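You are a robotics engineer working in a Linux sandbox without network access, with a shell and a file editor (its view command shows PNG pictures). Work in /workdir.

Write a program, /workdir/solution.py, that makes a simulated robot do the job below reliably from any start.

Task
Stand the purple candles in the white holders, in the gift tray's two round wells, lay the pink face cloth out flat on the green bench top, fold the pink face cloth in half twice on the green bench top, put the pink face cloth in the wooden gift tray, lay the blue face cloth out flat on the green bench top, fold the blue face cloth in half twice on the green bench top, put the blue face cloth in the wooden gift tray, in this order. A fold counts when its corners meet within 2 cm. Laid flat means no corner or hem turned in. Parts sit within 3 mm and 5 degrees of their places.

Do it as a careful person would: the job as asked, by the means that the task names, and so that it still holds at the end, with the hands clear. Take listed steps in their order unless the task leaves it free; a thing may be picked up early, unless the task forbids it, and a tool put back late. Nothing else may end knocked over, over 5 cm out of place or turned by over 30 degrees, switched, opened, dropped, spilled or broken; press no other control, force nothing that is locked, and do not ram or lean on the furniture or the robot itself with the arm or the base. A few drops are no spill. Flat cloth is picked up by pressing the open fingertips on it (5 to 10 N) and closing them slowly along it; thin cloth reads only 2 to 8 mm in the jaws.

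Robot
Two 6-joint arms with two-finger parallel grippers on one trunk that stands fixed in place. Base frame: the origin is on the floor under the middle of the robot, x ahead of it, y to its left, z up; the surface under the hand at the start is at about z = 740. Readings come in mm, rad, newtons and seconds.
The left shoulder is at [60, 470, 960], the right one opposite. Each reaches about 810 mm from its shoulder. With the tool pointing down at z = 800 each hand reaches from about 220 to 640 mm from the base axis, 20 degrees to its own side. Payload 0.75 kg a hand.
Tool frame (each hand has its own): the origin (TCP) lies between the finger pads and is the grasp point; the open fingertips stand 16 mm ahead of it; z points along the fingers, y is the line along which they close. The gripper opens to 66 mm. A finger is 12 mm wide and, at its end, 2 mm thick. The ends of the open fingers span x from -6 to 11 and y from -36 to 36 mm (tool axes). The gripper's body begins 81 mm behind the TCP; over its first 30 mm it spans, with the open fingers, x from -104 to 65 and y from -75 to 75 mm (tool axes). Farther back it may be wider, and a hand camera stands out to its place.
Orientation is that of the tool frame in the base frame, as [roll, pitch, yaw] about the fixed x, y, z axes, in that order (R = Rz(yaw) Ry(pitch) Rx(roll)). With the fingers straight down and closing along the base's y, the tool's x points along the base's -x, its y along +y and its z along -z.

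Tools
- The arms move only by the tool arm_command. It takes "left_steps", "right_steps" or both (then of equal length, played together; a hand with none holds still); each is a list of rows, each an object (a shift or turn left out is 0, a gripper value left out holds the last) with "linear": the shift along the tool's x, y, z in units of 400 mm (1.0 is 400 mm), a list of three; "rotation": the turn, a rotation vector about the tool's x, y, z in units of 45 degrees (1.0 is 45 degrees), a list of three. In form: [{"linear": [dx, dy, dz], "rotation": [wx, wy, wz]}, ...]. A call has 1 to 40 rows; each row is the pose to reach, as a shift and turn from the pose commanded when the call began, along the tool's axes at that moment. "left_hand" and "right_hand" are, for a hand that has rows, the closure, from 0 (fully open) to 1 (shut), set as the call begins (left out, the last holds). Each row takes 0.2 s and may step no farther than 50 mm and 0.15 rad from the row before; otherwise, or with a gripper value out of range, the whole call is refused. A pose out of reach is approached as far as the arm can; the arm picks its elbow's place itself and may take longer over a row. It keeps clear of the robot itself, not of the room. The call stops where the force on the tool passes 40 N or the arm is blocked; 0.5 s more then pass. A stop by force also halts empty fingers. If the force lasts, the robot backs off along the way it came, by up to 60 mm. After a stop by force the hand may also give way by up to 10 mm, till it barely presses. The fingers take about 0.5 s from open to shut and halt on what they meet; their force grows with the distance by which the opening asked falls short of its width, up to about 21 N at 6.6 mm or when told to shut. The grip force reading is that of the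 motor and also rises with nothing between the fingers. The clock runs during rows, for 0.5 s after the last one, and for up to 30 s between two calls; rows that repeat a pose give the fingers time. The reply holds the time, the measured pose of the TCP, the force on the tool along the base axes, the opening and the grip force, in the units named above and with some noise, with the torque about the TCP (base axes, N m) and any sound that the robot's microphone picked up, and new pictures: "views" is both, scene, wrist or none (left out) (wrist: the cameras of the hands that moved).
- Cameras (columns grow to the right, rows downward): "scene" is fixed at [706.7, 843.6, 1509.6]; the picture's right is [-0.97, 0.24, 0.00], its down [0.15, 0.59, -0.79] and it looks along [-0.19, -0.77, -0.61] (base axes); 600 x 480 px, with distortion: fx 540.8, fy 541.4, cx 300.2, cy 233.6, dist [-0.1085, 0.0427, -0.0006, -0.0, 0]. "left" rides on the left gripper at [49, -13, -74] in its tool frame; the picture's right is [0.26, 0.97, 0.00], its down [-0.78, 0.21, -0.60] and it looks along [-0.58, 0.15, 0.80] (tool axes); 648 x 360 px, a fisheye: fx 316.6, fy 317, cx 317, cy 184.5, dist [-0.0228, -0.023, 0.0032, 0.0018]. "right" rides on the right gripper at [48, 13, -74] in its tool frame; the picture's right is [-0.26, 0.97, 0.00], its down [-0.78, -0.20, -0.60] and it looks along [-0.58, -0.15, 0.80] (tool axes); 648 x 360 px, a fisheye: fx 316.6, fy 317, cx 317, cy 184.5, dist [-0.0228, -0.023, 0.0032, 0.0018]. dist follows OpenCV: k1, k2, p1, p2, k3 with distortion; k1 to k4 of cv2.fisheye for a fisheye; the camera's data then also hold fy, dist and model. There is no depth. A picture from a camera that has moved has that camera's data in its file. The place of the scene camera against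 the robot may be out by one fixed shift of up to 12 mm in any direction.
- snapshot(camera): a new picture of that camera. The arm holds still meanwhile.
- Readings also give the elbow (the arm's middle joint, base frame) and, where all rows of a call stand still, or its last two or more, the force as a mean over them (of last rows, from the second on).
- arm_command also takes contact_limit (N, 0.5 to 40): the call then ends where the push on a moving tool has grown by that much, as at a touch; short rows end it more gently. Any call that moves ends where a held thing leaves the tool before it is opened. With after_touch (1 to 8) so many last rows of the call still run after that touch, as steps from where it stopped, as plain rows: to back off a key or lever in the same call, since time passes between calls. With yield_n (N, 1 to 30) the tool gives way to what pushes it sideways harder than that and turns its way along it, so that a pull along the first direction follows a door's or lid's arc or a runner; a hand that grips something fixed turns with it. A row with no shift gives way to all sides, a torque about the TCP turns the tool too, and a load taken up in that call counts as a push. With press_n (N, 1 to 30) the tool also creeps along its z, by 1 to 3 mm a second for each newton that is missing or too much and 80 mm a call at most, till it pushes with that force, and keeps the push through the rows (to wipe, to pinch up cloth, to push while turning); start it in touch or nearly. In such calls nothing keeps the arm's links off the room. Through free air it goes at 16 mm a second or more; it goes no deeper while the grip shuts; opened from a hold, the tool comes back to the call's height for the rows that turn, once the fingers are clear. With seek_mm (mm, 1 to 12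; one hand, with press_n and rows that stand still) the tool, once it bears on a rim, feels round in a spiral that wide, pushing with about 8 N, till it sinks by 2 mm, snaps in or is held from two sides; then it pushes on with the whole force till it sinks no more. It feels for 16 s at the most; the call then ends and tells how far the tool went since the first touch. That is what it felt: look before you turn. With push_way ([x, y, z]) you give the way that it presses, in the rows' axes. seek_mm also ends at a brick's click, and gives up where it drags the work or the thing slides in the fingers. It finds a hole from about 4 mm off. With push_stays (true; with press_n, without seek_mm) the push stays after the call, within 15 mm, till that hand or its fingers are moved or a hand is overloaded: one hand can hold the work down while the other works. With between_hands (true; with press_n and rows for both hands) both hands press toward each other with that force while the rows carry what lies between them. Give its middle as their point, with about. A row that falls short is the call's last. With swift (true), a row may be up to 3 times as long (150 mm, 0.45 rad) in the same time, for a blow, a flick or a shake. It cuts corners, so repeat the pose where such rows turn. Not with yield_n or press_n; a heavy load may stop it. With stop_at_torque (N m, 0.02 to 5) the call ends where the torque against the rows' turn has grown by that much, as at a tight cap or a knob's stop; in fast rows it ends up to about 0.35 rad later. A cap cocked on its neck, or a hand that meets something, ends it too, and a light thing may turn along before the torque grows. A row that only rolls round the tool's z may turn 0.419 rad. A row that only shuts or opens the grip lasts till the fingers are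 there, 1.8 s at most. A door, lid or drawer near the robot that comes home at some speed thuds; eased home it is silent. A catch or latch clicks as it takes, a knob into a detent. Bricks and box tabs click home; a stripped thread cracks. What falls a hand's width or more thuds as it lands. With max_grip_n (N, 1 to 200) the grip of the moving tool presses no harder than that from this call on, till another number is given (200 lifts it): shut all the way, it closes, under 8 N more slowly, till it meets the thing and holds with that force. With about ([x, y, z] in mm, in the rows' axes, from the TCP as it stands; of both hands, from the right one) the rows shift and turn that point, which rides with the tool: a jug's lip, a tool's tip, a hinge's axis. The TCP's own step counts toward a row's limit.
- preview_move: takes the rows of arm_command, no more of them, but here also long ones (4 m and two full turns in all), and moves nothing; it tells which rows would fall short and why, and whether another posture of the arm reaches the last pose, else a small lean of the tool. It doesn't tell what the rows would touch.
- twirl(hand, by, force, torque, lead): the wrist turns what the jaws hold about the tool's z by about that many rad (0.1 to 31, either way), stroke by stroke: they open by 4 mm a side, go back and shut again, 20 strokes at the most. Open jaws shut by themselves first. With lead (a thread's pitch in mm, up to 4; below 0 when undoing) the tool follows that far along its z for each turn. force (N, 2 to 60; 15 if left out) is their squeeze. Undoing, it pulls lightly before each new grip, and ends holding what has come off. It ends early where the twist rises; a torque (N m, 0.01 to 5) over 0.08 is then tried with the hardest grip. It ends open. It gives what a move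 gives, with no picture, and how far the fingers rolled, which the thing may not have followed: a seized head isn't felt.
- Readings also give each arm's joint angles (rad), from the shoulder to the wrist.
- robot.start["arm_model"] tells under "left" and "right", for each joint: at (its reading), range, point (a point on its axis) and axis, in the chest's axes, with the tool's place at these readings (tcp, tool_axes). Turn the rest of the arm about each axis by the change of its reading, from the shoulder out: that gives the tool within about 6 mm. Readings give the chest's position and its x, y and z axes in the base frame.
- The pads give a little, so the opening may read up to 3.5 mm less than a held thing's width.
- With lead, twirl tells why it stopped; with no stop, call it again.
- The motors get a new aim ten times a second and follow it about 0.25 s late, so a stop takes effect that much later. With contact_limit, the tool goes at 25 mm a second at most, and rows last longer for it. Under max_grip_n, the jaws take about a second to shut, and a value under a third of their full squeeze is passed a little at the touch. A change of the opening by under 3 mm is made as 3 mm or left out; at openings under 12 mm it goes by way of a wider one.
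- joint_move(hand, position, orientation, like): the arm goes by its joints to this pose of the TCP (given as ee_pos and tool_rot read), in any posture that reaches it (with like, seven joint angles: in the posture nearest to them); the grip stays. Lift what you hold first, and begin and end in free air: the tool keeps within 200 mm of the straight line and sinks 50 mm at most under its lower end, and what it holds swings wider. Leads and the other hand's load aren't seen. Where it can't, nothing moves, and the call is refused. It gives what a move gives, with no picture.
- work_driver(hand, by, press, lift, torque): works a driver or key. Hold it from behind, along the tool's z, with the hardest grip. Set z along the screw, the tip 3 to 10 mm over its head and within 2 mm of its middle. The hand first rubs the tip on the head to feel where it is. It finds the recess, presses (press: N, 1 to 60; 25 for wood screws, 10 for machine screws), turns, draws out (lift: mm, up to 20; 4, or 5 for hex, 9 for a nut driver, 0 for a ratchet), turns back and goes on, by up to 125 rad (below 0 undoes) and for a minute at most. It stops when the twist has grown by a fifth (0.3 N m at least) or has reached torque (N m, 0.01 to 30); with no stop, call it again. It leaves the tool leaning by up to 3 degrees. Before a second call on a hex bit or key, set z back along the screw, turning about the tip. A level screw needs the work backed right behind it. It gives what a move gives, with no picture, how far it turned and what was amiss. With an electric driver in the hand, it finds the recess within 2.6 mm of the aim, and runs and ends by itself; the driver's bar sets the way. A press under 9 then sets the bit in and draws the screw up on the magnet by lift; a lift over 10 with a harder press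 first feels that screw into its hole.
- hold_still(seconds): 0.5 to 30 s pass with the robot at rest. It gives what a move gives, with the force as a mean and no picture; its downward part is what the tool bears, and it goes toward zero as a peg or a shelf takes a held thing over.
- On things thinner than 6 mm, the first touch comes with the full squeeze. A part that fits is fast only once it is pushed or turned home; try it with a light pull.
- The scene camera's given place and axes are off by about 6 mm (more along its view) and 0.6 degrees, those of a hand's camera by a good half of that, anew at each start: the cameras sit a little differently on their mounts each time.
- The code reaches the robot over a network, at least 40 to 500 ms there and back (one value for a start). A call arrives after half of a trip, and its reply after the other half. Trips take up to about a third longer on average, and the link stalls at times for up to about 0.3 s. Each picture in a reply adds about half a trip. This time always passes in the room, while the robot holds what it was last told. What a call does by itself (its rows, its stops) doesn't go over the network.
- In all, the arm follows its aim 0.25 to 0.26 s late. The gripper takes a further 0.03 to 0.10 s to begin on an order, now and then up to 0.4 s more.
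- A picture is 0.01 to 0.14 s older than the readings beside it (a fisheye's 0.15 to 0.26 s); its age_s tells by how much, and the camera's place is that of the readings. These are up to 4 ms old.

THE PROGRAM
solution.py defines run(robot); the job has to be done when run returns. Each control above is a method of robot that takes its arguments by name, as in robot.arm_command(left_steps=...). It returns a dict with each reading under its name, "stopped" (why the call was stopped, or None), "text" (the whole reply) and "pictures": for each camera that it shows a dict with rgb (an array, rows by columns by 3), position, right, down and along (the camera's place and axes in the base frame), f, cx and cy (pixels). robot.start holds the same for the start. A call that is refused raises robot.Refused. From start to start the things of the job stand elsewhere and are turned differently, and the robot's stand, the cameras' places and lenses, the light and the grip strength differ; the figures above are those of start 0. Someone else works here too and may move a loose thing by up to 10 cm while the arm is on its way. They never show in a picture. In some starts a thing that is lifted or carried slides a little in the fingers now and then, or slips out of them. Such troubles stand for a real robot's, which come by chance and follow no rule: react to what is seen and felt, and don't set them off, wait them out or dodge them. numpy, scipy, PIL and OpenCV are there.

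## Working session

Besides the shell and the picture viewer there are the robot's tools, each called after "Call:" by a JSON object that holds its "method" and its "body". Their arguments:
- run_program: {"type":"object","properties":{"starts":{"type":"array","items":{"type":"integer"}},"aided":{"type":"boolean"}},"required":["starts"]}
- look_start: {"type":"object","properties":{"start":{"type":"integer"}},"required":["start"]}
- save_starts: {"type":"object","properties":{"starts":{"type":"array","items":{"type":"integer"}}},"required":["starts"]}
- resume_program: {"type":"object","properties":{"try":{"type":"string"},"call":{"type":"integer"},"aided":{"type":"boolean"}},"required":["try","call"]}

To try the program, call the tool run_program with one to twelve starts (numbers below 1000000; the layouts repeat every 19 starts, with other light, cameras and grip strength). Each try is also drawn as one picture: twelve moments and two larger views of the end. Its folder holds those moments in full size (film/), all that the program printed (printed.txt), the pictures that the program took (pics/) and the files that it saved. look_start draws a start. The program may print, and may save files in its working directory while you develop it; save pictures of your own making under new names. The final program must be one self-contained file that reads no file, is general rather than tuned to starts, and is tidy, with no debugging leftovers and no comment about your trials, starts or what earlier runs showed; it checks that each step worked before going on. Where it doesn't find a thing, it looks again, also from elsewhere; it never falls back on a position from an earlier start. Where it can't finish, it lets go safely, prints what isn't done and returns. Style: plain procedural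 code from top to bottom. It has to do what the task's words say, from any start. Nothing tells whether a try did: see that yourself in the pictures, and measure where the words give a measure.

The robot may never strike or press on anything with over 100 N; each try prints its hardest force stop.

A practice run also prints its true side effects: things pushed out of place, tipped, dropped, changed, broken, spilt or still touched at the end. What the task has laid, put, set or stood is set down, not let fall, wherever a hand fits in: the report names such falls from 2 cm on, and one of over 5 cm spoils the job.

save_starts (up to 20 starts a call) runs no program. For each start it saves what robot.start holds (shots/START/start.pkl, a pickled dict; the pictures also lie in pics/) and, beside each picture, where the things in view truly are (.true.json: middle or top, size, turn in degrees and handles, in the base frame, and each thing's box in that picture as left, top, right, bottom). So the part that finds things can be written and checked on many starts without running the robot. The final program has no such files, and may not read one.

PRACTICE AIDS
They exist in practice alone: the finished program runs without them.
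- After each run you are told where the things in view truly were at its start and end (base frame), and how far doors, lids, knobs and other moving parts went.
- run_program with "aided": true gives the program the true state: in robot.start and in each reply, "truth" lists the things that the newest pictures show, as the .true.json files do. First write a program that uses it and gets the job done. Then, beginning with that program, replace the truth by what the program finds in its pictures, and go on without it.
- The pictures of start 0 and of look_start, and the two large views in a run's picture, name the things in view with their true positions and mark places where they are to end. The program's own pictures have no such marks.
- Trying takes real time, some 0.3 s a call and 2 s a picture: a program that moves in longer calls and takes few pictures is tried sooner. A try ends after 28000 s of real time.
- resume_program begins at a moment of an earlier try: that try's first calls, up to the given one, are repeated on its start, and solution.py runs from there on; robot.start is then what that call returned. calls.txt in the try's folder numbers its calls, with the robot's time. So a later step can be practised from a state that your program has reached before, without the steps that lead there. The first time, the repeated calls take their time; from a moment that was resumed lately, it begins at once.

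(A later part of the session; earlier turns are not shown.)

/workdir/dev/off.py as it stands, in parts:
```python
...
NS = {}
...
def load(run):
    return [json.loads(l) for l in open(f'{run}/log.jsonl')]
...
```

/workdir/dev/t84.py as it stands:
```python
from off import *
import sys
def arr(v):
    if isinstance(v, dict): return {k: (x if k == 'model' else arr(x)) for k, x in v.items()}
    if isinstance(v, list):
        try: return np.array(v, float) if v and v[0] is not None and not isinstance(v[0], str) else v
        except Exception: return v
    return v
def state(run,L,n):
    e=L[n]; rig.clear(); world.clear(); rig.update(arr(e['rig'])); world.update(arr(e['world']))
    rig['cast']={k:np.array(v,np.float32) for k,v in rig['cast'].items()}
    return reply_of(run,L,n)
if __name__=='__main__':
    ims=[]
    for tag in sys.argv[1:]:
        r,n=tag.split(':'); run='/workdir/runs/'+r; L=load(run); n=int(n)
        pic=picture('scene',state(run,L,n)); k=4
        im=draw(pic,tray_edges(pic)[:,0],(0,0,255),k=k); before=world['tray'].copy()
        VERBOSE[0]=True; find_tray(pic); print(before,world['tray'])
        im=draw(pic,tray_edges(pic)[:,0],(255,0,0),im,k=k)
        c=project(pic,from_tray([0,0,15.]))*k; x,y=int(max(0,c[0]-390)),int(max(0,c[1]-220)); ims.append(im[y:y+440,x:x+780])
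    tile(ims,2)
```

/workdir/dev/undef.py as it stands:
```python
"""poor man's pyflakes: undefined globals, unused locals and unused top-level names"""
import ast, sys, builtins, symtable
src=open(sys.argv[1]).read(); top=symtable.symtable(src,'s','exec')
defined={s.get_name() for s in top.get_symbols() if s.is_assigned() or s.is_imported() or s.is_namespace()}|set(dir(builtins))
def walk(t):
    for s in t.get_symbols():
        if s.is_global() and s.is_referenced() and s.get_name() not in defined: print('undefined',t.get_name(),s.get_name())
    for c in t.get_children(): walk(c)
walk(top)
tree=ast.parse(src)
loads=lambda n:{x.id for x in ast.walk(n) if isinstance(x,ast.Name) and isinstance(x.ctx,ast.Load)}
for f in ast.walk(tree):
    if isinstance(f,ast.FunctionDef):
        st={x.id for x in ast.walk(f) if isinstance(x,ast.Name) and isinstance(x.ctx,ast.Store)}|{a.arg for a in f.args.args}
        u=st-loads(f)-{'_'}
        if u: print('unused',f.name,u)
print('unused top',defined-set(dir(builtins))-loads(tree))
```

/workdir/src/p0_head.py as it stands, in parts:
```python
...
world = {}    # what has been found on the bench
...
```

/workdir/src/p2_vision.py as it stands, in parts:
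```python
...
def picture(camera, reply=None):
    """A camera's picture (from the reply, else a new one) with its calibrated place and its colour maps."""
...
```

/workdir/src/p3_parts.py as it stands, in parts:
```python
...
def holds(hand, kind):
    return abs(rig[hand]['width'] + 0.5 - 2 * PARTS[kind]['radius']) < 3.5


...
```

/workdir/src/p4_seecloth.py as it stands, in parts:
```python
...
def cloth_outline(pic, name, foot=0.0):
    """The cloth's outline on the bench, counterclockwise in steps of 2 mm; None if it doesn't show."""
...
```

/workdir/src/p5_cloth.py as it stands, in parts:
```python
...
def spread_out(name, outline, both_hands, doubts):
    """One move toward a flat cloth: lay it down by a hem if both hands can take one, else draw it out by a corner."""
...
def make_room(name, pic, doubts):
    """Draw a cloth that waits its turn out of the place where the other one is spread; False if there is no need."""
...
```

```bash
cd /workdir/dev; cat off.py; cat ../src/p4_seecloth.py; ls ../runs | tail -14
```

```text
"""offline helpers: load the program's parts with a fake robot"""
import os, sys, json, pickle, glob, numpy as np, cv2
np.set_printoptions(precision=2, suppress=True, linewidth=160)
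NS = {}
VERBOSE = [False]
def dbg(*a, **k):
    if VERBOSE[0]: print(*a)
NS['V']={'pinch':'B'}; NS['dbg'] = dbg; NS['dump'] = lambda *a, **k: None
for f in sorted(glob.glob('/workdir/' + os.environ.get('SRC', 'src') + '/p*.py')):
    exec(compile(open(f).read(), f, 'exec'), NS)
globals().update({k: v for k, v in NS.items() if not k.startswith('__')})
class Fake:
    def __init__(s, start): s.start = start
    def hold_still(s, seconds): return s.start
def start_of(s):
    return pickle.load(open(f'/workdir/shots/{s if os.path.exists(f"/workdir/shots/{s}") else s % 19}/start.pkl', 'rb'))
def truth_of(s):
    T = {}
    for c in ('scene', 'left', 'right'):
        for t in json.load(open(f'/workdir/shots/{s if os.path.exists(f"/workdir/shots/{s}") else s % 19}/pics/000_{c}.true.json'))['things']:
            t.pop('box', None)
            if t not in T.setdefault(t['name'], []): T[t['name']].append(t)
    return T
def load(run):
    return [json.loads(l) for l in open(f'{run}/log.jsonl')]
def reply_of(run, L, n):
    r = dict(L[n]); r['pictures'] = {}
    for cam, d in r['pics'].items():
        c = {k: (np.array(v) if isinstance(v, list) else v) for k, v in d.items()}
        c['rgb'] = cv2.imread(f'{run}/n{n:03d}_{cam}.png')[:, :, ::-1].copy()
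        r['pictures'][cam] = c
    return r
def draw(pic, pts, col=(0, 0, 255), im=None, k=1):
    im = cv2.resize(pic['rgb'][:, :, ::-1].copy(), None, fx=k, fy=k, interpolation=cv2.INTER_CUBIC) if im is None else im
    for p in project(pic, np.asarray(pts).reshape(-1, 3)):
        cv2.circle(im, (int(round((p[0] + .5) * k - .5)), int(round((p[1] + .5) * k - .5))), 1, col, -1)
    return im
def tile(ims, cols, out='/workdir/view/a.png'):
    h, w = max(i.shape[0] for i in ims), max(i.shape[1] for i in ims)
    ims = [np.pad(i, ((0, h - i.shape[0]), (0, w - i.shape[1]), (0, 0))) for i in ims]
    while len(ims) % cols: ims.append(ims[0] * 0)
    cv2.imwrite(out, np.vstack([np.hstack(ims[k:k + cols]) for k in range(0, len(ims), cols)]))
# ---------------------------------------------------------------- seeing cloth

def cloth_colour(pic, name):
    """Where the picture has the cloth's colour, which fades toward white in bright light."""
    red, blue = pic['red'], pic['blue']
    if name == 'blue':
        faded = (red < -0.02) & (blue > 0.1)
    else:
        faded = (red > 0.03) & (blue > -0.04) & (blue < 0.14 + 0.3 * red)
    return (colour(pic, name) > 0) | (faded & (pic['log'].max(axis=2) > np.log(140.0)))


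def clear_of_fingers(pic, points):
    """Whether a hand's camera sees these points past its fingers and past the cloth in them."""
    arm = pic['arm']
    rays, tip = (points - pic['position']) @ arm['axes'], (tip_of(arm['pose']) - pic['position']) @ arm['axes']
    aside = np.abs(rays[..., 1] / rays[..., 2] - tip[1] / tip[2]) - arm['width'] / 2 / tip[2]
    return -rays[..., 0] / rays[..., 2] < np.interp(aside, [-0.06, -0.04, 0.0, 0.6], [1.2, 0.41, 0.41, 0.64])


def cloth_plan(pic, name, points, foot=0.0):
    """For points of a plan: +1 under the cloth, -1 beside it and 0 where the picture doesn't tell."""
    other = (pic['greenness'] > 0.08) | (pic['log'].max(axis=2) > np.log(50.0))
    hidden = covered_by(pic, filled_wells()) & (cv2.erode(colour(pic, name), np.ones((3, 3))) == 0)
    signs = np.where(cloth_colour(pic, name), 1.0, -1.0 * other) * ~hidden
    plan = np.minimum(plan_view(pic, signs, points, foot), plan_view(pic, signs, points, foot + LAYER))
    (low, high), eye = world['bench'], pic['position']
    behind = points + (points - eye[:2]) * foot / (eye[2] - TABLE - foot)
    known = np.all((behind > low - [60.0, -4.0]) & (behind < high + [0.0, -4.0 if name == 'blue' else 60.0]), axis=-1)
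    if pic['camera'] in HANDS:
        known &= clear_of_fingers(pic, at_height(points, foot))
    return (plan * known).astype(np.float32)


def cloth_outline(pic, name, foot=0.0):
    """The cloth's outline on the bench, counterclockwise in steps of 2 mm; None if it doesn't show."""
    low, high = world['bench'] + [[-60.0], [60.0]]
    plan = cloth_plan(pic, name, grid(low, high, 1.5), foot)
    patch = biggest_patch(cv2.GaussianBlur(plan, (0, 0), 1.0) > 0.1)
    if patch.sum() < 1500:
        return None
    contours, _ = cv2.findContours(patch.astype(np.uint8), cv2.RETR_EXTERNAL, cv2.CHAIN_APPROX_NONE)
    points = low + 1.5 * max(contours, key=len)[:, 0, ::-1]
    points = sum(np.roll(points, k, axis=0) for k in (-1, 0, 1)) / 3
    way = np.r_[0.0, np.cumsum(length(np.diff(points, axis=0)))]
    return np.stack([np.interp(np.arange(0.0, way[-1], 2.0), way, values) for values in points.T], axis=1)


def area(outline):
    return cv2.contourArea(outline.astype(np.float32))


def side_of(direction, way):
    """The directions along an edge and into the cloth; the edge runs with (1) or against (-1) the outline."""
    return unit(direction), turned(unit(direction), way * np.pi / 2)


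def outline_corners(outline):
    """The outline's corners, each with its two sides and with how much it looks like a corner of the cloth (0 to 1)."""
    def chords(near, far):
        return [np.roll(outline, -way * far, axis=0) - np.roll(outline, -way * near, axis=0) for way in (1, -1)]

    def bends(near, far):
        after, before = chords(near, far)
        return wrap(bearing(after.T) - bearing(-before.T))

    bend, sharp, true_bend = bends(0, 10), bends(1, 6), bends(3, 16)
    corners = []
    for index in np.flatnonzero((bend == maximum_filter1d(bend, 21, mode='wrap')) & (bend > 0.55)):
        sides = [side_of(chord[index], way) for chord, way in zip(chords(3, 16), (1, -1))]
        rightness = np.interp(true_bend[index], [0.7, 1.15, 1.45, 1.8, 2.4], [0.05, 0.4, 1.0, 1.0, 0.6])
        sharpness = np.clip(sharp[index] / max(true_bend[index], 0.7) / 0.85, 0.3, 1.0)
        place = outline[index] - 3.0 * unit(sides[0][0] + sides[1][0])
        corners.append({'index': index, 'place': place, 'sides': sides, 'inset': 17.0, 'merit': rightness * sharpness})
    return corners


def straight_run(outline, index, way):
    """The points of the outline from one of them on, as far as they keep close to a straight line."""
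    points = outline[(index + way * np.arange(min(150, len(outline) // 2))) % len(outline)] - outline[index]
    count = 2
    while count < len(points) and np.abs(points[:count] @ turned(unit(points[count]), np.pi / 2)).max() < 9.0:
        count += 1
    return outline[index] + points[:count]


def rectangle(outline, forward=(1.0, 0.0)):
    """The outline as a rectangle: its middle, its axes (forward, left), its sides along these, and its misfit."""
    angle = np.radians(cv2.minAreaRect(outline.astype(np.float32))[2])
    axis = max((heading(angle + k * np.pi / 2) for k in range(4)), key=lambda direction: direction @ forward)
    axes = np.array([axis, turned(axis, np.pi / 2)])
    local = outline @ axes.T
    low, high = np.percentile(local, [8, 92], axis=0)
    beyond = np.maximum(low - local, local - high).max(axis=1)
    gaps = [length(local - corner).min() for corner in itertools.product(*zip(low, high))]
    return {'middle': (low + high) / 2 @ axes, 'axes': axes, 'sides': high - low,
            'misfit': max(np.abs(beyond).max(), max(gaps))}


def corner_of(shape, far, left, inset):
    """A rectangle's corner (far and left are 1 or -1), held across the side that runs to the left or the right."""
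    forward, sideways = -far * shape['axes'][0], -left * shape['axes'][1]
    place = shape['middle'] + shape['sides'] / 2 * [far, left] @ shape['axes']
    return {'place': place, 'sides': [(sideways, forward), (forward, sideways)], 'inset': inset}


def edge_hold(place, side):
    return {'place': place, 'sides': [side, (-side[0], side[1])], 'inset': 0.0}


def outline_hold(outline, index):
    return edge_hold(outline[index], side_of(outline[(index + 6) % len(outline)] - outline[index - 6], 1))


def other_side(hold):
    return {**hold, 'sides': hold['sides'][::-1]}


def sight_hold(pic, name, hold, search, swing=0.45, least=0.5):
    """Put a corner or a point of an edge where the picture shows it; False if there is none near."""
    is_corner, arm = hold['inset'] > 0.0, 28 if pic['camera'] in HANDS else 50
    offsets = grid([-search - arm] * 2, [search + arm + 1] * 2, 1.0)
    plan = cloth_plan(pic, name, hold['place'] + offsets)
    known, window, total = (plan != 0).astype(np.float32), grid((-arm, -arm), (arm + 1, arm + 1), 1.0), 0.0
    for along, inward in hold['sides']:
        responses = []
        for angle in np.linspace(-swing, swing, 9):
            u, v = window @ turned(along, angle), window @ turned(inward, angle)
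            strips = [((u > 0) & (u < arm) & (np.abs(v) < 5.0)) * np.clip(sign * v, 0.0, 1.0) for sign in (1, -1)]
            inner, outer = (strip / strip.sum() for strip in strips)
            in_view = np.minimum(cv2.filter2D(known, -1, inner), cv2.filter2D(known, -1, outer))
            contrast = np.minimum(cv2.filter2D(plan, -1, inner - outer) / 2, in_view)
            responses.append(contrast / np.maximum(in_view, 0.6) - 0.1 * abs(angle))
        total = total + np.max(responses, axis=0) / 2
    astray = length(offsets) > search if is_corner else np.abs(offsets @ hold['sides'][0][0]) > 1.0
    scores = (total - 0.15 * (length(offsets) / search) ** 2 - 9.0 * astray).ravel()
    best = scores.argmax()
    dbg('quiet sight', pic['camera'], hold['place'], offsets.reshape(-1, 2)[best], float(total.ravel()[best]))
    if total.ravel()[best] < least:
        return False
    hold['place'] = hold['place'] + offsets.reshape(-1, 2)[best]
    return True


def inner_step(light, strip):
    """The pixel at which another layer begins on a strip that sticks out beside the uppermost one, as a mask."""
    slope = np.roll(light, -3, axis=1) - np.roll(light, 3, axis=1)
    rises = (slope * strip).sum(axis=0) / np.maximum(strip.sum(axis=0), 10)
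    step = np.zeros(strip.shape, bool)
    step[strip[:, rises.argmax()].argmax(), rises.argmax()] = rises.max() > 0.22
    return step


def layer_corners(pic, name, corner, layers, foot):
    """In a picture from above: the uppermost layer's corner, then all points where a layer shows a corner.

    The corner is put where the picture shows it. The uppermost layer is the evenly lit patch that is bounded by
    the shadows of the steps.
    """
    sight_hold(pic, name, corner, 45, 0.2)
    local = grid((-25.0, -25.0), (45.0, 50.0), 0.5)
    points, top = corner['place'] + local @ np.array(corner['sides'][0]), foot + layers * LAYER
    light = np.log(cv2.GaussianBlur(np.asarray(pic['rgb'], np.float32).sum(axis=2), (0, 0), 1.0) + 24.0)
    light = plan_view(pic, light, points, top)
    coloured = cloth_colour(pic, name) | ((pic['blue'] > 0.2) & (name == 'blue'))
    even = (np.hypot(*np.gradient(light)) < 0.025) & binary_fill_holes(plan_view(pic, coloured, points, top) > 0.5)
    _, patches = cv2.connectedComponents(cv2.erode(even.astype(np.uint8), np.ones((5, 5))), connectivity=4)
    face = patches == np.bincount(patches[(local.min(axis=2) > 24.0) & (patches > 0)], minlength=1).argmax()
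    tip = local[face][local[face].sum(axis=1).argmin()]
    cloth = np.maximum(plan_view(pic, coloured, points, (foot + top) / 2), face)
    cloth = binary_fill_holes(biggest_patch(cv2.GaussianBlur(cloth, (0, 0), 1.5) > 0.5))
    pointed = (ring_mean(cloth.astype(np.float32), 0.0, 5.0, 0.5) < 0.42) & np.all(local < [28.0, 40.0], axis=2)
    pointed &= ring_mean(plan_view(pic, pic['dark'], points, top), 0.0, 5.0, 0.5) < 0.15
    pointed = cloth & (pointed | (local.min(axis=2) < -22.0))
    pointed.flat[np.where(cloth, local.sum(axis=2), np.inf).argmin()] = True
    if layers > 2:
        strip = (local[..., 0] < tip[0] - 5.0) & (local[..., 1] > tip[1] + 4.0) & (local[..., 1] < 44.0)
        pointed |= inner_step(light, strip & (cv2.erode(cloth.astype(np.uint8), np.ones((5, 5))) > 0))
    dump('layers', local=local, points=points, face=face, cloth=cloth, pointed=pointed, top=top)
    return np.vstack([corner['place'] + (tip - 2.5) @ np.array(corner['sides'][0]), points[pointed]])
039_start210
039_start211
040_start307
040_start308
040_start309
040_start310
040_start311
040_start312
040_start313
040_start314
040_start315
040_start316
040_start317
040_start318
```

```bash
cd /workdir/dev; cat > t100.py <<'EOF'
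"""spread_out / make_room on stored scene pictures with motions stubbed"""
from t84 import *
import time
acts=[]
NS['take_holds']=lambda name,holds,doubts:(acts.append({h:(x['place'].round(),x['inset']) for h,x in holds.items()}),False)[1]
for r in sorted(glob.glob('/workdir/runs/040_start*')):
    L=load(r); ns=[n for n,e in enumerate(L) if 'scene' in e.get('pics',{}) and 'rig' in e and e['world'].get('filled')==['candle']*2 and os.path.exists(f'{r}/n{n:03d}_scene.png')]
    for n in ns[:3]:
        pic=picture('scene',state(r,L,n)); world['leeway']=0.0
        t=time.time(); acts.clear(); out=[]
        out.append(make_room('blue',pic,[]))
        for name in ('pink','blue'):
            o=cloth_outline(pic,name)
            if o is None: out.append(None); continue
            out+= [spread_out(name,o,True,[]),spread_out(name,o,False,[(o[0],0.5)])]
        print(r[-3:],n,out,'%.1fs'%(time.time()-t),[list(a) for a in acts])
EOF
timeout 500 python3 t100.py
```

```text
307 133 [False, 1, 1, 1, 1] 0.9s [['left'], ['left'], ['left'], ['left']]
307 143 [False, 2, 1, 1, 1] 0.7s [['left', 'right'], ['left'], ['left'], ['left']]
307 154 [False, 2, 1, 1, 1] 0.7s [['left', 'right'], ['left'], ['left'], ['left']]
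308 120 [False, 1, 1, 1, 1] 0.8s [['left'], ['left'], ['left'], ['left']]
308 130 [False, 2, 1, 1, 1] 0.7s [['left', 'right'], ['left'], ['left'], ['left']]
308 138 [False, 2, 1, 1, 1] 0.6s [['left', 'right'], ['left'], ['left'], ['left']]
309 105 [False, 1, 1, 1, 1] 0.7s [['left'], ['left'], ['left'], ['left']]
309 115 [False, 2, 1, 1, 1] 0.6s [['left', 'right'], ['left'], ['left'], ['left']]
309 126 [False, 2, 1, 1, 1] 0.6s [['left', 'right'], ['left'], ['left'], ['left']]
310 117 [False, 1, 1, 1, 1] 0.8s [['left'], ['left'], ['left'], ['left']]
310 127 [False, 1, 1, 1, 1] 0.6s [['left'], ['left'], ['left'], ['left']]
310 137 [False, 2, 1, 1, 1] 0.6s [['left', 'right'], ['left'], ['left'], ['left']]
311 100 [True, 1, 1, 1, 1] 0.6s [['left'], ['left'], ['left'], ['left'], ['left']]
311 109 [False, 1, 1, 1, 1] 0.7s [['left'], ['left'], ['left'], ['left']]
311 119 [False, 2, 1, 1, 1] 0.6s [['left', 'right'], ['left'], ['left'], ['left']]
312 116 [False, 1, 1, 1, 1] 0.8s [['left'], ['left'], ['left'], ['left']]
312 126 [False, 1, 1, 1, 1] 0.7s [['left'], ['left'], ['left'], ['left']]
312 136 [False, 2, 1, 1, 1] 0.7s [['left', 'right'], ['left'], ['left'], ['left']]
313 172 [False, 1, 1, 1, 1] 0.7s [['left'], ['left'], ['left'], ['left']]
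313 182 [False, 2, 1, 1, 1] 0.7s [['left', 'right'], ['left'], ['left'], ['left']]
313 193 [False, 2, 1, 1, 1] 1.2s [['left', 'right'], ['left'], ['left'], ['left']]
314 119 [True, 1, 1, 1, 1] 0.7s [['left'], ['left'], ['left'], ['left'], ['left']]
314 121 [True, 1, 1, 1, 1] 0.7s [['left'], ['left'], ['left'], ['left'], ['left']]
314 130 [False, 1, 1, 1, 1] 0.6s [['left'], ['left'], ['left'], ['left']]
315 124 [False, 1, 1, 1, 1] 0.7s [['left'], ['left'], ['left'], ['left']]
315 134 [False, 2, 1, 1, 1] 0.6s [['left', 'right'], ['left'], ['left'], ['left']]
315 145 [False, 2, 1, 1, 1] 0.6s [['left', 'right'], ['left'], ['left'], ['left']]
316 93 [True, 1, 1, 1, 1] 0.7s [['left'], ['left'], ['left'], ['left'], ['left']]
316 102 [False, 1, 1, 1, 1] 0.6s [['left'], ['left'], ['left'], ['left']]
316 112 [False, 1, 1, 1, 1] 0.5s [['left'], ['left'], ['left'], ['left']]
317 101 [False, 1, 1, 1, 1] 0.8s [['left'], ['left'], ['left'], ['left']]
317 111 [False, 2, 1, 1, 1] 0.6s [['left', 'right'], ['left'], ['left'], ['left']]
317 121 [False, 2, 1, 1, 1] 0.6s [['left', 'right'], ['left'], ['left'], ['left']]
318 102 [False, 1, 1, 1, 1] 0.6s [['left'], ['left'], ['left'], ['left']]
318 112 [False, 2, 1, 1, 1] 0.5s [['left', 'right'], ['left'], ['left'], ['left']]
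318 123 [False, 2, 1, 1, 1] 0.6s [['left', 'right'], ['left'], ['left'], ['left']]
```

```bash
cd /workdir; cp -r src src_041; python3 dev/strip.py /workdir/solution.py; python3 dev/undef.py solution.py; grep -n -E "dbg|tell\(|dump|truth|open\(|VARIANT|_CLK" solution.py; wc -l solution.py; sed -n 68,320p solution.py
```

```text
1787 lines; over 120: 0 over 130: 0 max 120
unused take_holds {'doubts'}
unused top set()
1786 solution.py

class GiveUp(Exception):
    """A step could not be finished."""


# ---------------------------------------------------------------- geometry

def turn(vector):
    return Rotation.from_rotvec(vector).as_matrix()


def rotation_vector(matrix):
    return Rotation.from_matrix(matrix).as_rotvec()


def heading(angle):
    return np.array([np.cos(angle), np.sin(angle)])


def bearing(vector):
    return np.arctan2(vector[1], vector[0])


def wrap(angle):
    return (angle + np.pi) % (2 * np.pi) - np.pi


def length(vector):
    return np.linalg.norm(vector, axis=-1)


def unit(vector):
    return vector / (np.linalg.norm(vector, axis=-1, keepdims=True) + 1e-9)


def turned(vector, angle):
    return turn(UP * angle)[:2, :2] @ vector


def leaning(lean):
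    return turn([lean[1], -lean[0], 0.0])


def tool_axes(pose):
    return leaning(pose[4:]) @ turn(UP * pose[3]) @ np.diag([-1.0, 1.0, -1.0])


def yaw_and_lean(axes):
    lean = unit(axes[:2, 2]) * np.arccos(np.clip(-axes[2, 2], -1.0, 1.0))
    return bearing(-(leaning(-lean) @ axes)[:, 0]), lean


def wrist_offset(hand, pose):
    return pose[:3] - WRIST_TO_TCP * tool_axes(pose)[:, 2] - rig[hand]['shoulder']


def in_reach(hand, pose):
    wrist = wrist_offset(hand, pose)
    upper_arm = np.arcsin(wrist[2] / length(wrist)) + np.arccos(min(1.0, length(wrist) / ARM))
    return length(wrist) <= REACH and upper_arm >= LOWEST_UPPER_ARM


def arm_bearing(hand, xy):
    return bearing(xy[:2] - rig[hand]['shoulder'][:2])


def pose_at(hand, tip, yaw, lean=(0.0, 0.0)):
    """The pose with the fingertips at tip; the yaw is taken within the wrist's range."""
    middle = arm_bearing(hand, np.asarray(tip, float))
    pose = np.r_[tip, middle + wrap(yaw - middle), lean]
    pose[:3] -= tool_axes(pose) @ FINGERTIP
    return pose


def rolled_pose(hand, tip, yaw, lean, roll):
    """A pose that leans forward about the closing line, and is then rolled (a lean vector) as a whole."""
    return pose_at(hand, tip, *yaw_and_lean(leaning(roll) @ tool_axes(np.r_[tip, yaw, lean * heading(yaw)])))


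def reaching(hand, tip, yaw, lean=(0.0, 0.0)):
    """The pose at this lean, or leaning as much farther away from the shoulder as the reach needs."""
    outward = heading(arm_bearing(hand, np.asarray(tip, float)))
    for angle in np.arange(0.0, 1.2, 0.035):
        pose = pose_at(hand, tip, yaw, lean + angle * outward)
        if in_reach(hand, pose):
            break
    return pose


def tip_of(pose):
    return pose[:3] + tool_axes(pose) @ FINGERTIP


def shifted(pose, shift):
    return pose + np.r_[shift, 0.0, 0.0, 0.0]


def backed(pose, distance):
    return shifted(pose, -distance * tool_axes(pose)[:, 2])


# ---------------------------------------------------------------- readings and moves

def jacobian(hand, angles):
    """The TCP's shift and turn for a turn of each joint."""
    model = rig[hand]['model']
    points, axes = np.array([*model['point'], model['tcp']], float), np.array(model['axis'], float)
    for joint, change in enumerate(angles - model['at']):
        rotation = turn(axes[joint] * change)
        points[joint:] = points[joint] + (points[joint:] - points[joint]) @ rotation.T
        axes[joint:] = axes[joint:] @ rotation.T
    return np.vstack([np.cross(axes, points[-1] - points[:-1]).T, axes.T])


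def misreading(hand, angles):
    """The shift and turn from the pose that is read at these joint angles to the true one."""
    return np.hstack([jacobian(hand, angles), np.eye(6, 3)]) @ rig[hand]['offsets'] + rig[hand]['nudge']


def update_pose(hand):
    """Turn a hand's readings into its true pose."""
    arm = rig[hand]
    error, middle = misreading(hand, arm['angles']), arm_bearing(hand, arm['read_at'])
    arm['axes'] = turn(error[3:]) @ arm['read_axes']
    yaw, lean = yaw_and_lean(arm['axes'])
    arm['pose'] = np.r_[arm['read_at'] + error[:3], middle + wrap(yaw - middle), lean]


def take_readings(reply):
    for hand in HANDS:
        if hand + '_ee_pos' in reply:
            arm = rig[hand]
            arm['read_at'] = np.array(reply[hand + '_ee_pos'], float)
            arm['read_axes'] = Rotation.from_euler('xyz', reply[hand + '_tool_rot']).as_matrix()
            arm['angles'], arm['width'] = np.array(reply[hand + '_joint angles']), reply[hand + '_width']
            update_pose(hand)
    return reply


def set_up(robot):
    rig.clear()
    world.clear()
    world.update(filled=[None, None], misses={hand: [] for hand in HANDS})
    rig.update(robot=robot, scene_shift=np.zeros(3), scene_turn=np.eye(3), cast={})
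    for hand in HANDS:
        model = robot.start['arm_model'][hand]
        rig[hand] = {'model': model, 'shoulder': np.add(robot.start['chest position'], model['point'][1]),
                     'offsets': np.zeros(10), 'nudge': np.zeros(6), 'mount': np.zeros(3), 'lead': np.zeros(7)}
    take_readings(robot.hold_still(seconds=0.5))
    for hand in HANDS:
        rig[hand]['sent_axes'] = rig[hand]['read_axes']


def rows_through(hand, poses):
    """The rows that take the hand through true poses, with the aims leading the joints the way they turn."""
    arm, rows = rig[hand], []
    angles, lead, wanted, sent = arm['angles'], arm['lead'], arm['lead'], arm['sent_axes']
    weight = np.array([1.0, 1.0, 1.0, 200.0, 200.0, 200.0])
    for before, pose in zip([arm['pose']] + poses, poses):
        rates = jacobian(hand, angles)
        step = np.r_[pose[:3] - before[:3], rotation_vector(tool_axes(pose) @ tool_axes(before).T)]
        change = np.linalg.lstsq(rates * weight[:, None], step * weight, rcond=0.02)[0]
        angles, wanted = angles + change, np.clip(wanted + 8.0 * change, -PLAY, PLAY)
        lead = lead + np.clip(wanted - lead, -PLAY, PLAY)
        extra = rates @ (lead - arm['lead']) - misreading(hand, angles)
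        axes = turn(extra[3:]) @ tool_axes(pose)
        rows.append({'linear': (sent.T @ (pose[:3] + extra[:3] - arm['read_at']) / 400.0).tolist(),
                     'rotation': (rotation_vector(sent.T @ axes @ arm['read_axes'].T @ sent) / (np.pi / 4)).tolist()})
    arm['lead'] = lead
    return rows


def send(rows, grip, options):
    """One arm_command; grip is the opening, for all hands that have rows or by hand."""
    for hand in rows:
        options[hand + '_steps'] = rows[hand]
        opening = grip.get(hand) if isinstance(grip, dict) else grip
        if opening is not None:
            options[hand + '_hand'] = float(np.clip(1.0 - opening / OPEN, 0.0, 1.0))
    reply = take_readings(rig['robot'].arm_command(**options))
    for hand in rows:
        arm = rig[hand]
        arm['sent_axes'] = arm['sent_axes'] @ turn(np.array(rows[hand][-1]['rotation']) * np.pi / 4)
        astray = length(rotation_vector(arm['sent_axes'].T @ arm['read_axes'])) > 0.12
        if astray or 'measured' in (reply['stopped'] or ''):
            arm['sent_axes'], arm['lead'] = arm['read_axes'], np.zeros(7)
    return reply


def move(paths, speed=190.0, grip=None, rest=0, views=None, **options):
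    """Move hands together through lists of poses of equal length; speed (mm/s) may be given for each leg."""
    hands = list(paths)
    legs = np.array([[rig[hand]['pose']] + list(paths[hand]) for hand in hands]).transpose(1, 0, 2)
    speeds = np.broadcast_to(speed, len(legs) - 1)
    steps = []
    for start, end, leg_speed in zip(legs, legs[1:], speeds):
        swing = np.abs(end[:, 3] - start[:, 3]) + length(end[:, 4:] - start[:, 4:])
        count = int(np.ceil(max(length(end[:, :3] - start[:, :3]).max() / (0.2 * leg_speed), swing.max() / 0.12, 1)))
        steps += [start + (end - start) * k / count for k in range(1, count + 1)]
    steps += [steps[-1]] * max(rest, 2 - len(steps))
    for first in range(0, len(steps), 40):
        part = steps[first:first + 40]
        rows = {hand: rows_through(hand, [step[k] for step in part]) for k, hand in enumerate(hands)}
        last = {'views': views} if views and first + 40 >= len(steps) else {}
        reply = send(rows, grip, {**options, **last})
        if reply['stopped']:
            break
    return reply


def go(hand, *poses, **options):
    return move({hand: poses}, **options)


def stay(hands, rows=2, grip=None, **options):
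    """Keep the commanded poses while the fingers move or the tool presses."""
    still = [{'linear': [0.0, 0.0, 0.0], 'rotation': [0.0, 0.0, 0.0]}] * rows
    return send({hand: still for hand in hands}, grip, options)


def raised(hand, height):
    """The hand's present pose with the fingertips at least this high over the bench."""
    pose = rig[hand]['pose']
    tip = tip_of(pose)
    return pose if tip[2] >= TABLE + height else reaching(hand, at_height(tip[:2], height), pose[3], pose[4:])


def parking_pose(hand):
    """Turned in along the stand, where the arm hides nothing of the bench."""
    yaw = -1.25 * SIDE[hand]
    return pose_at(hand, at_height(rig[hand]['shoulder'][:2] + 200.0 * heading(yaw), 250.0), yaw)


def park(hands=HANDS, views=None):
    """Lift the hands and take them out of the scene camera's way."""
    def away():
        return [hand for hand in hands if length(rig[hand]['pose'][:3] - parking_pose(hand)[:3]) > 45.0]

    reply = move({hand: [raised(hand, 130.0), parking_pose(hand)] for hand in away() or hands[:1]}, views=views)
    for height in (130.0, 60.0):
        for hand in away():
            reply = go(hand, raised(hand, height), parking_pose(hand), views=views)
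    return reply


# ---------------------------------------------------------------- pictures

def picture(camera, reply=None):
    """A camera's picture (from the reply, else a new one) with its calibrated place and its colour maps."""
    if reply is None or camera not in (reply.get('pictures') or {}):
        reply = rig['robot'].snapshot(camera=camera)
    pic = dict(reply['pictures'][camera], camera=camera)
    pic['axes'] = np.array([pic['right'], pic['down'], pic['along']], float)
```

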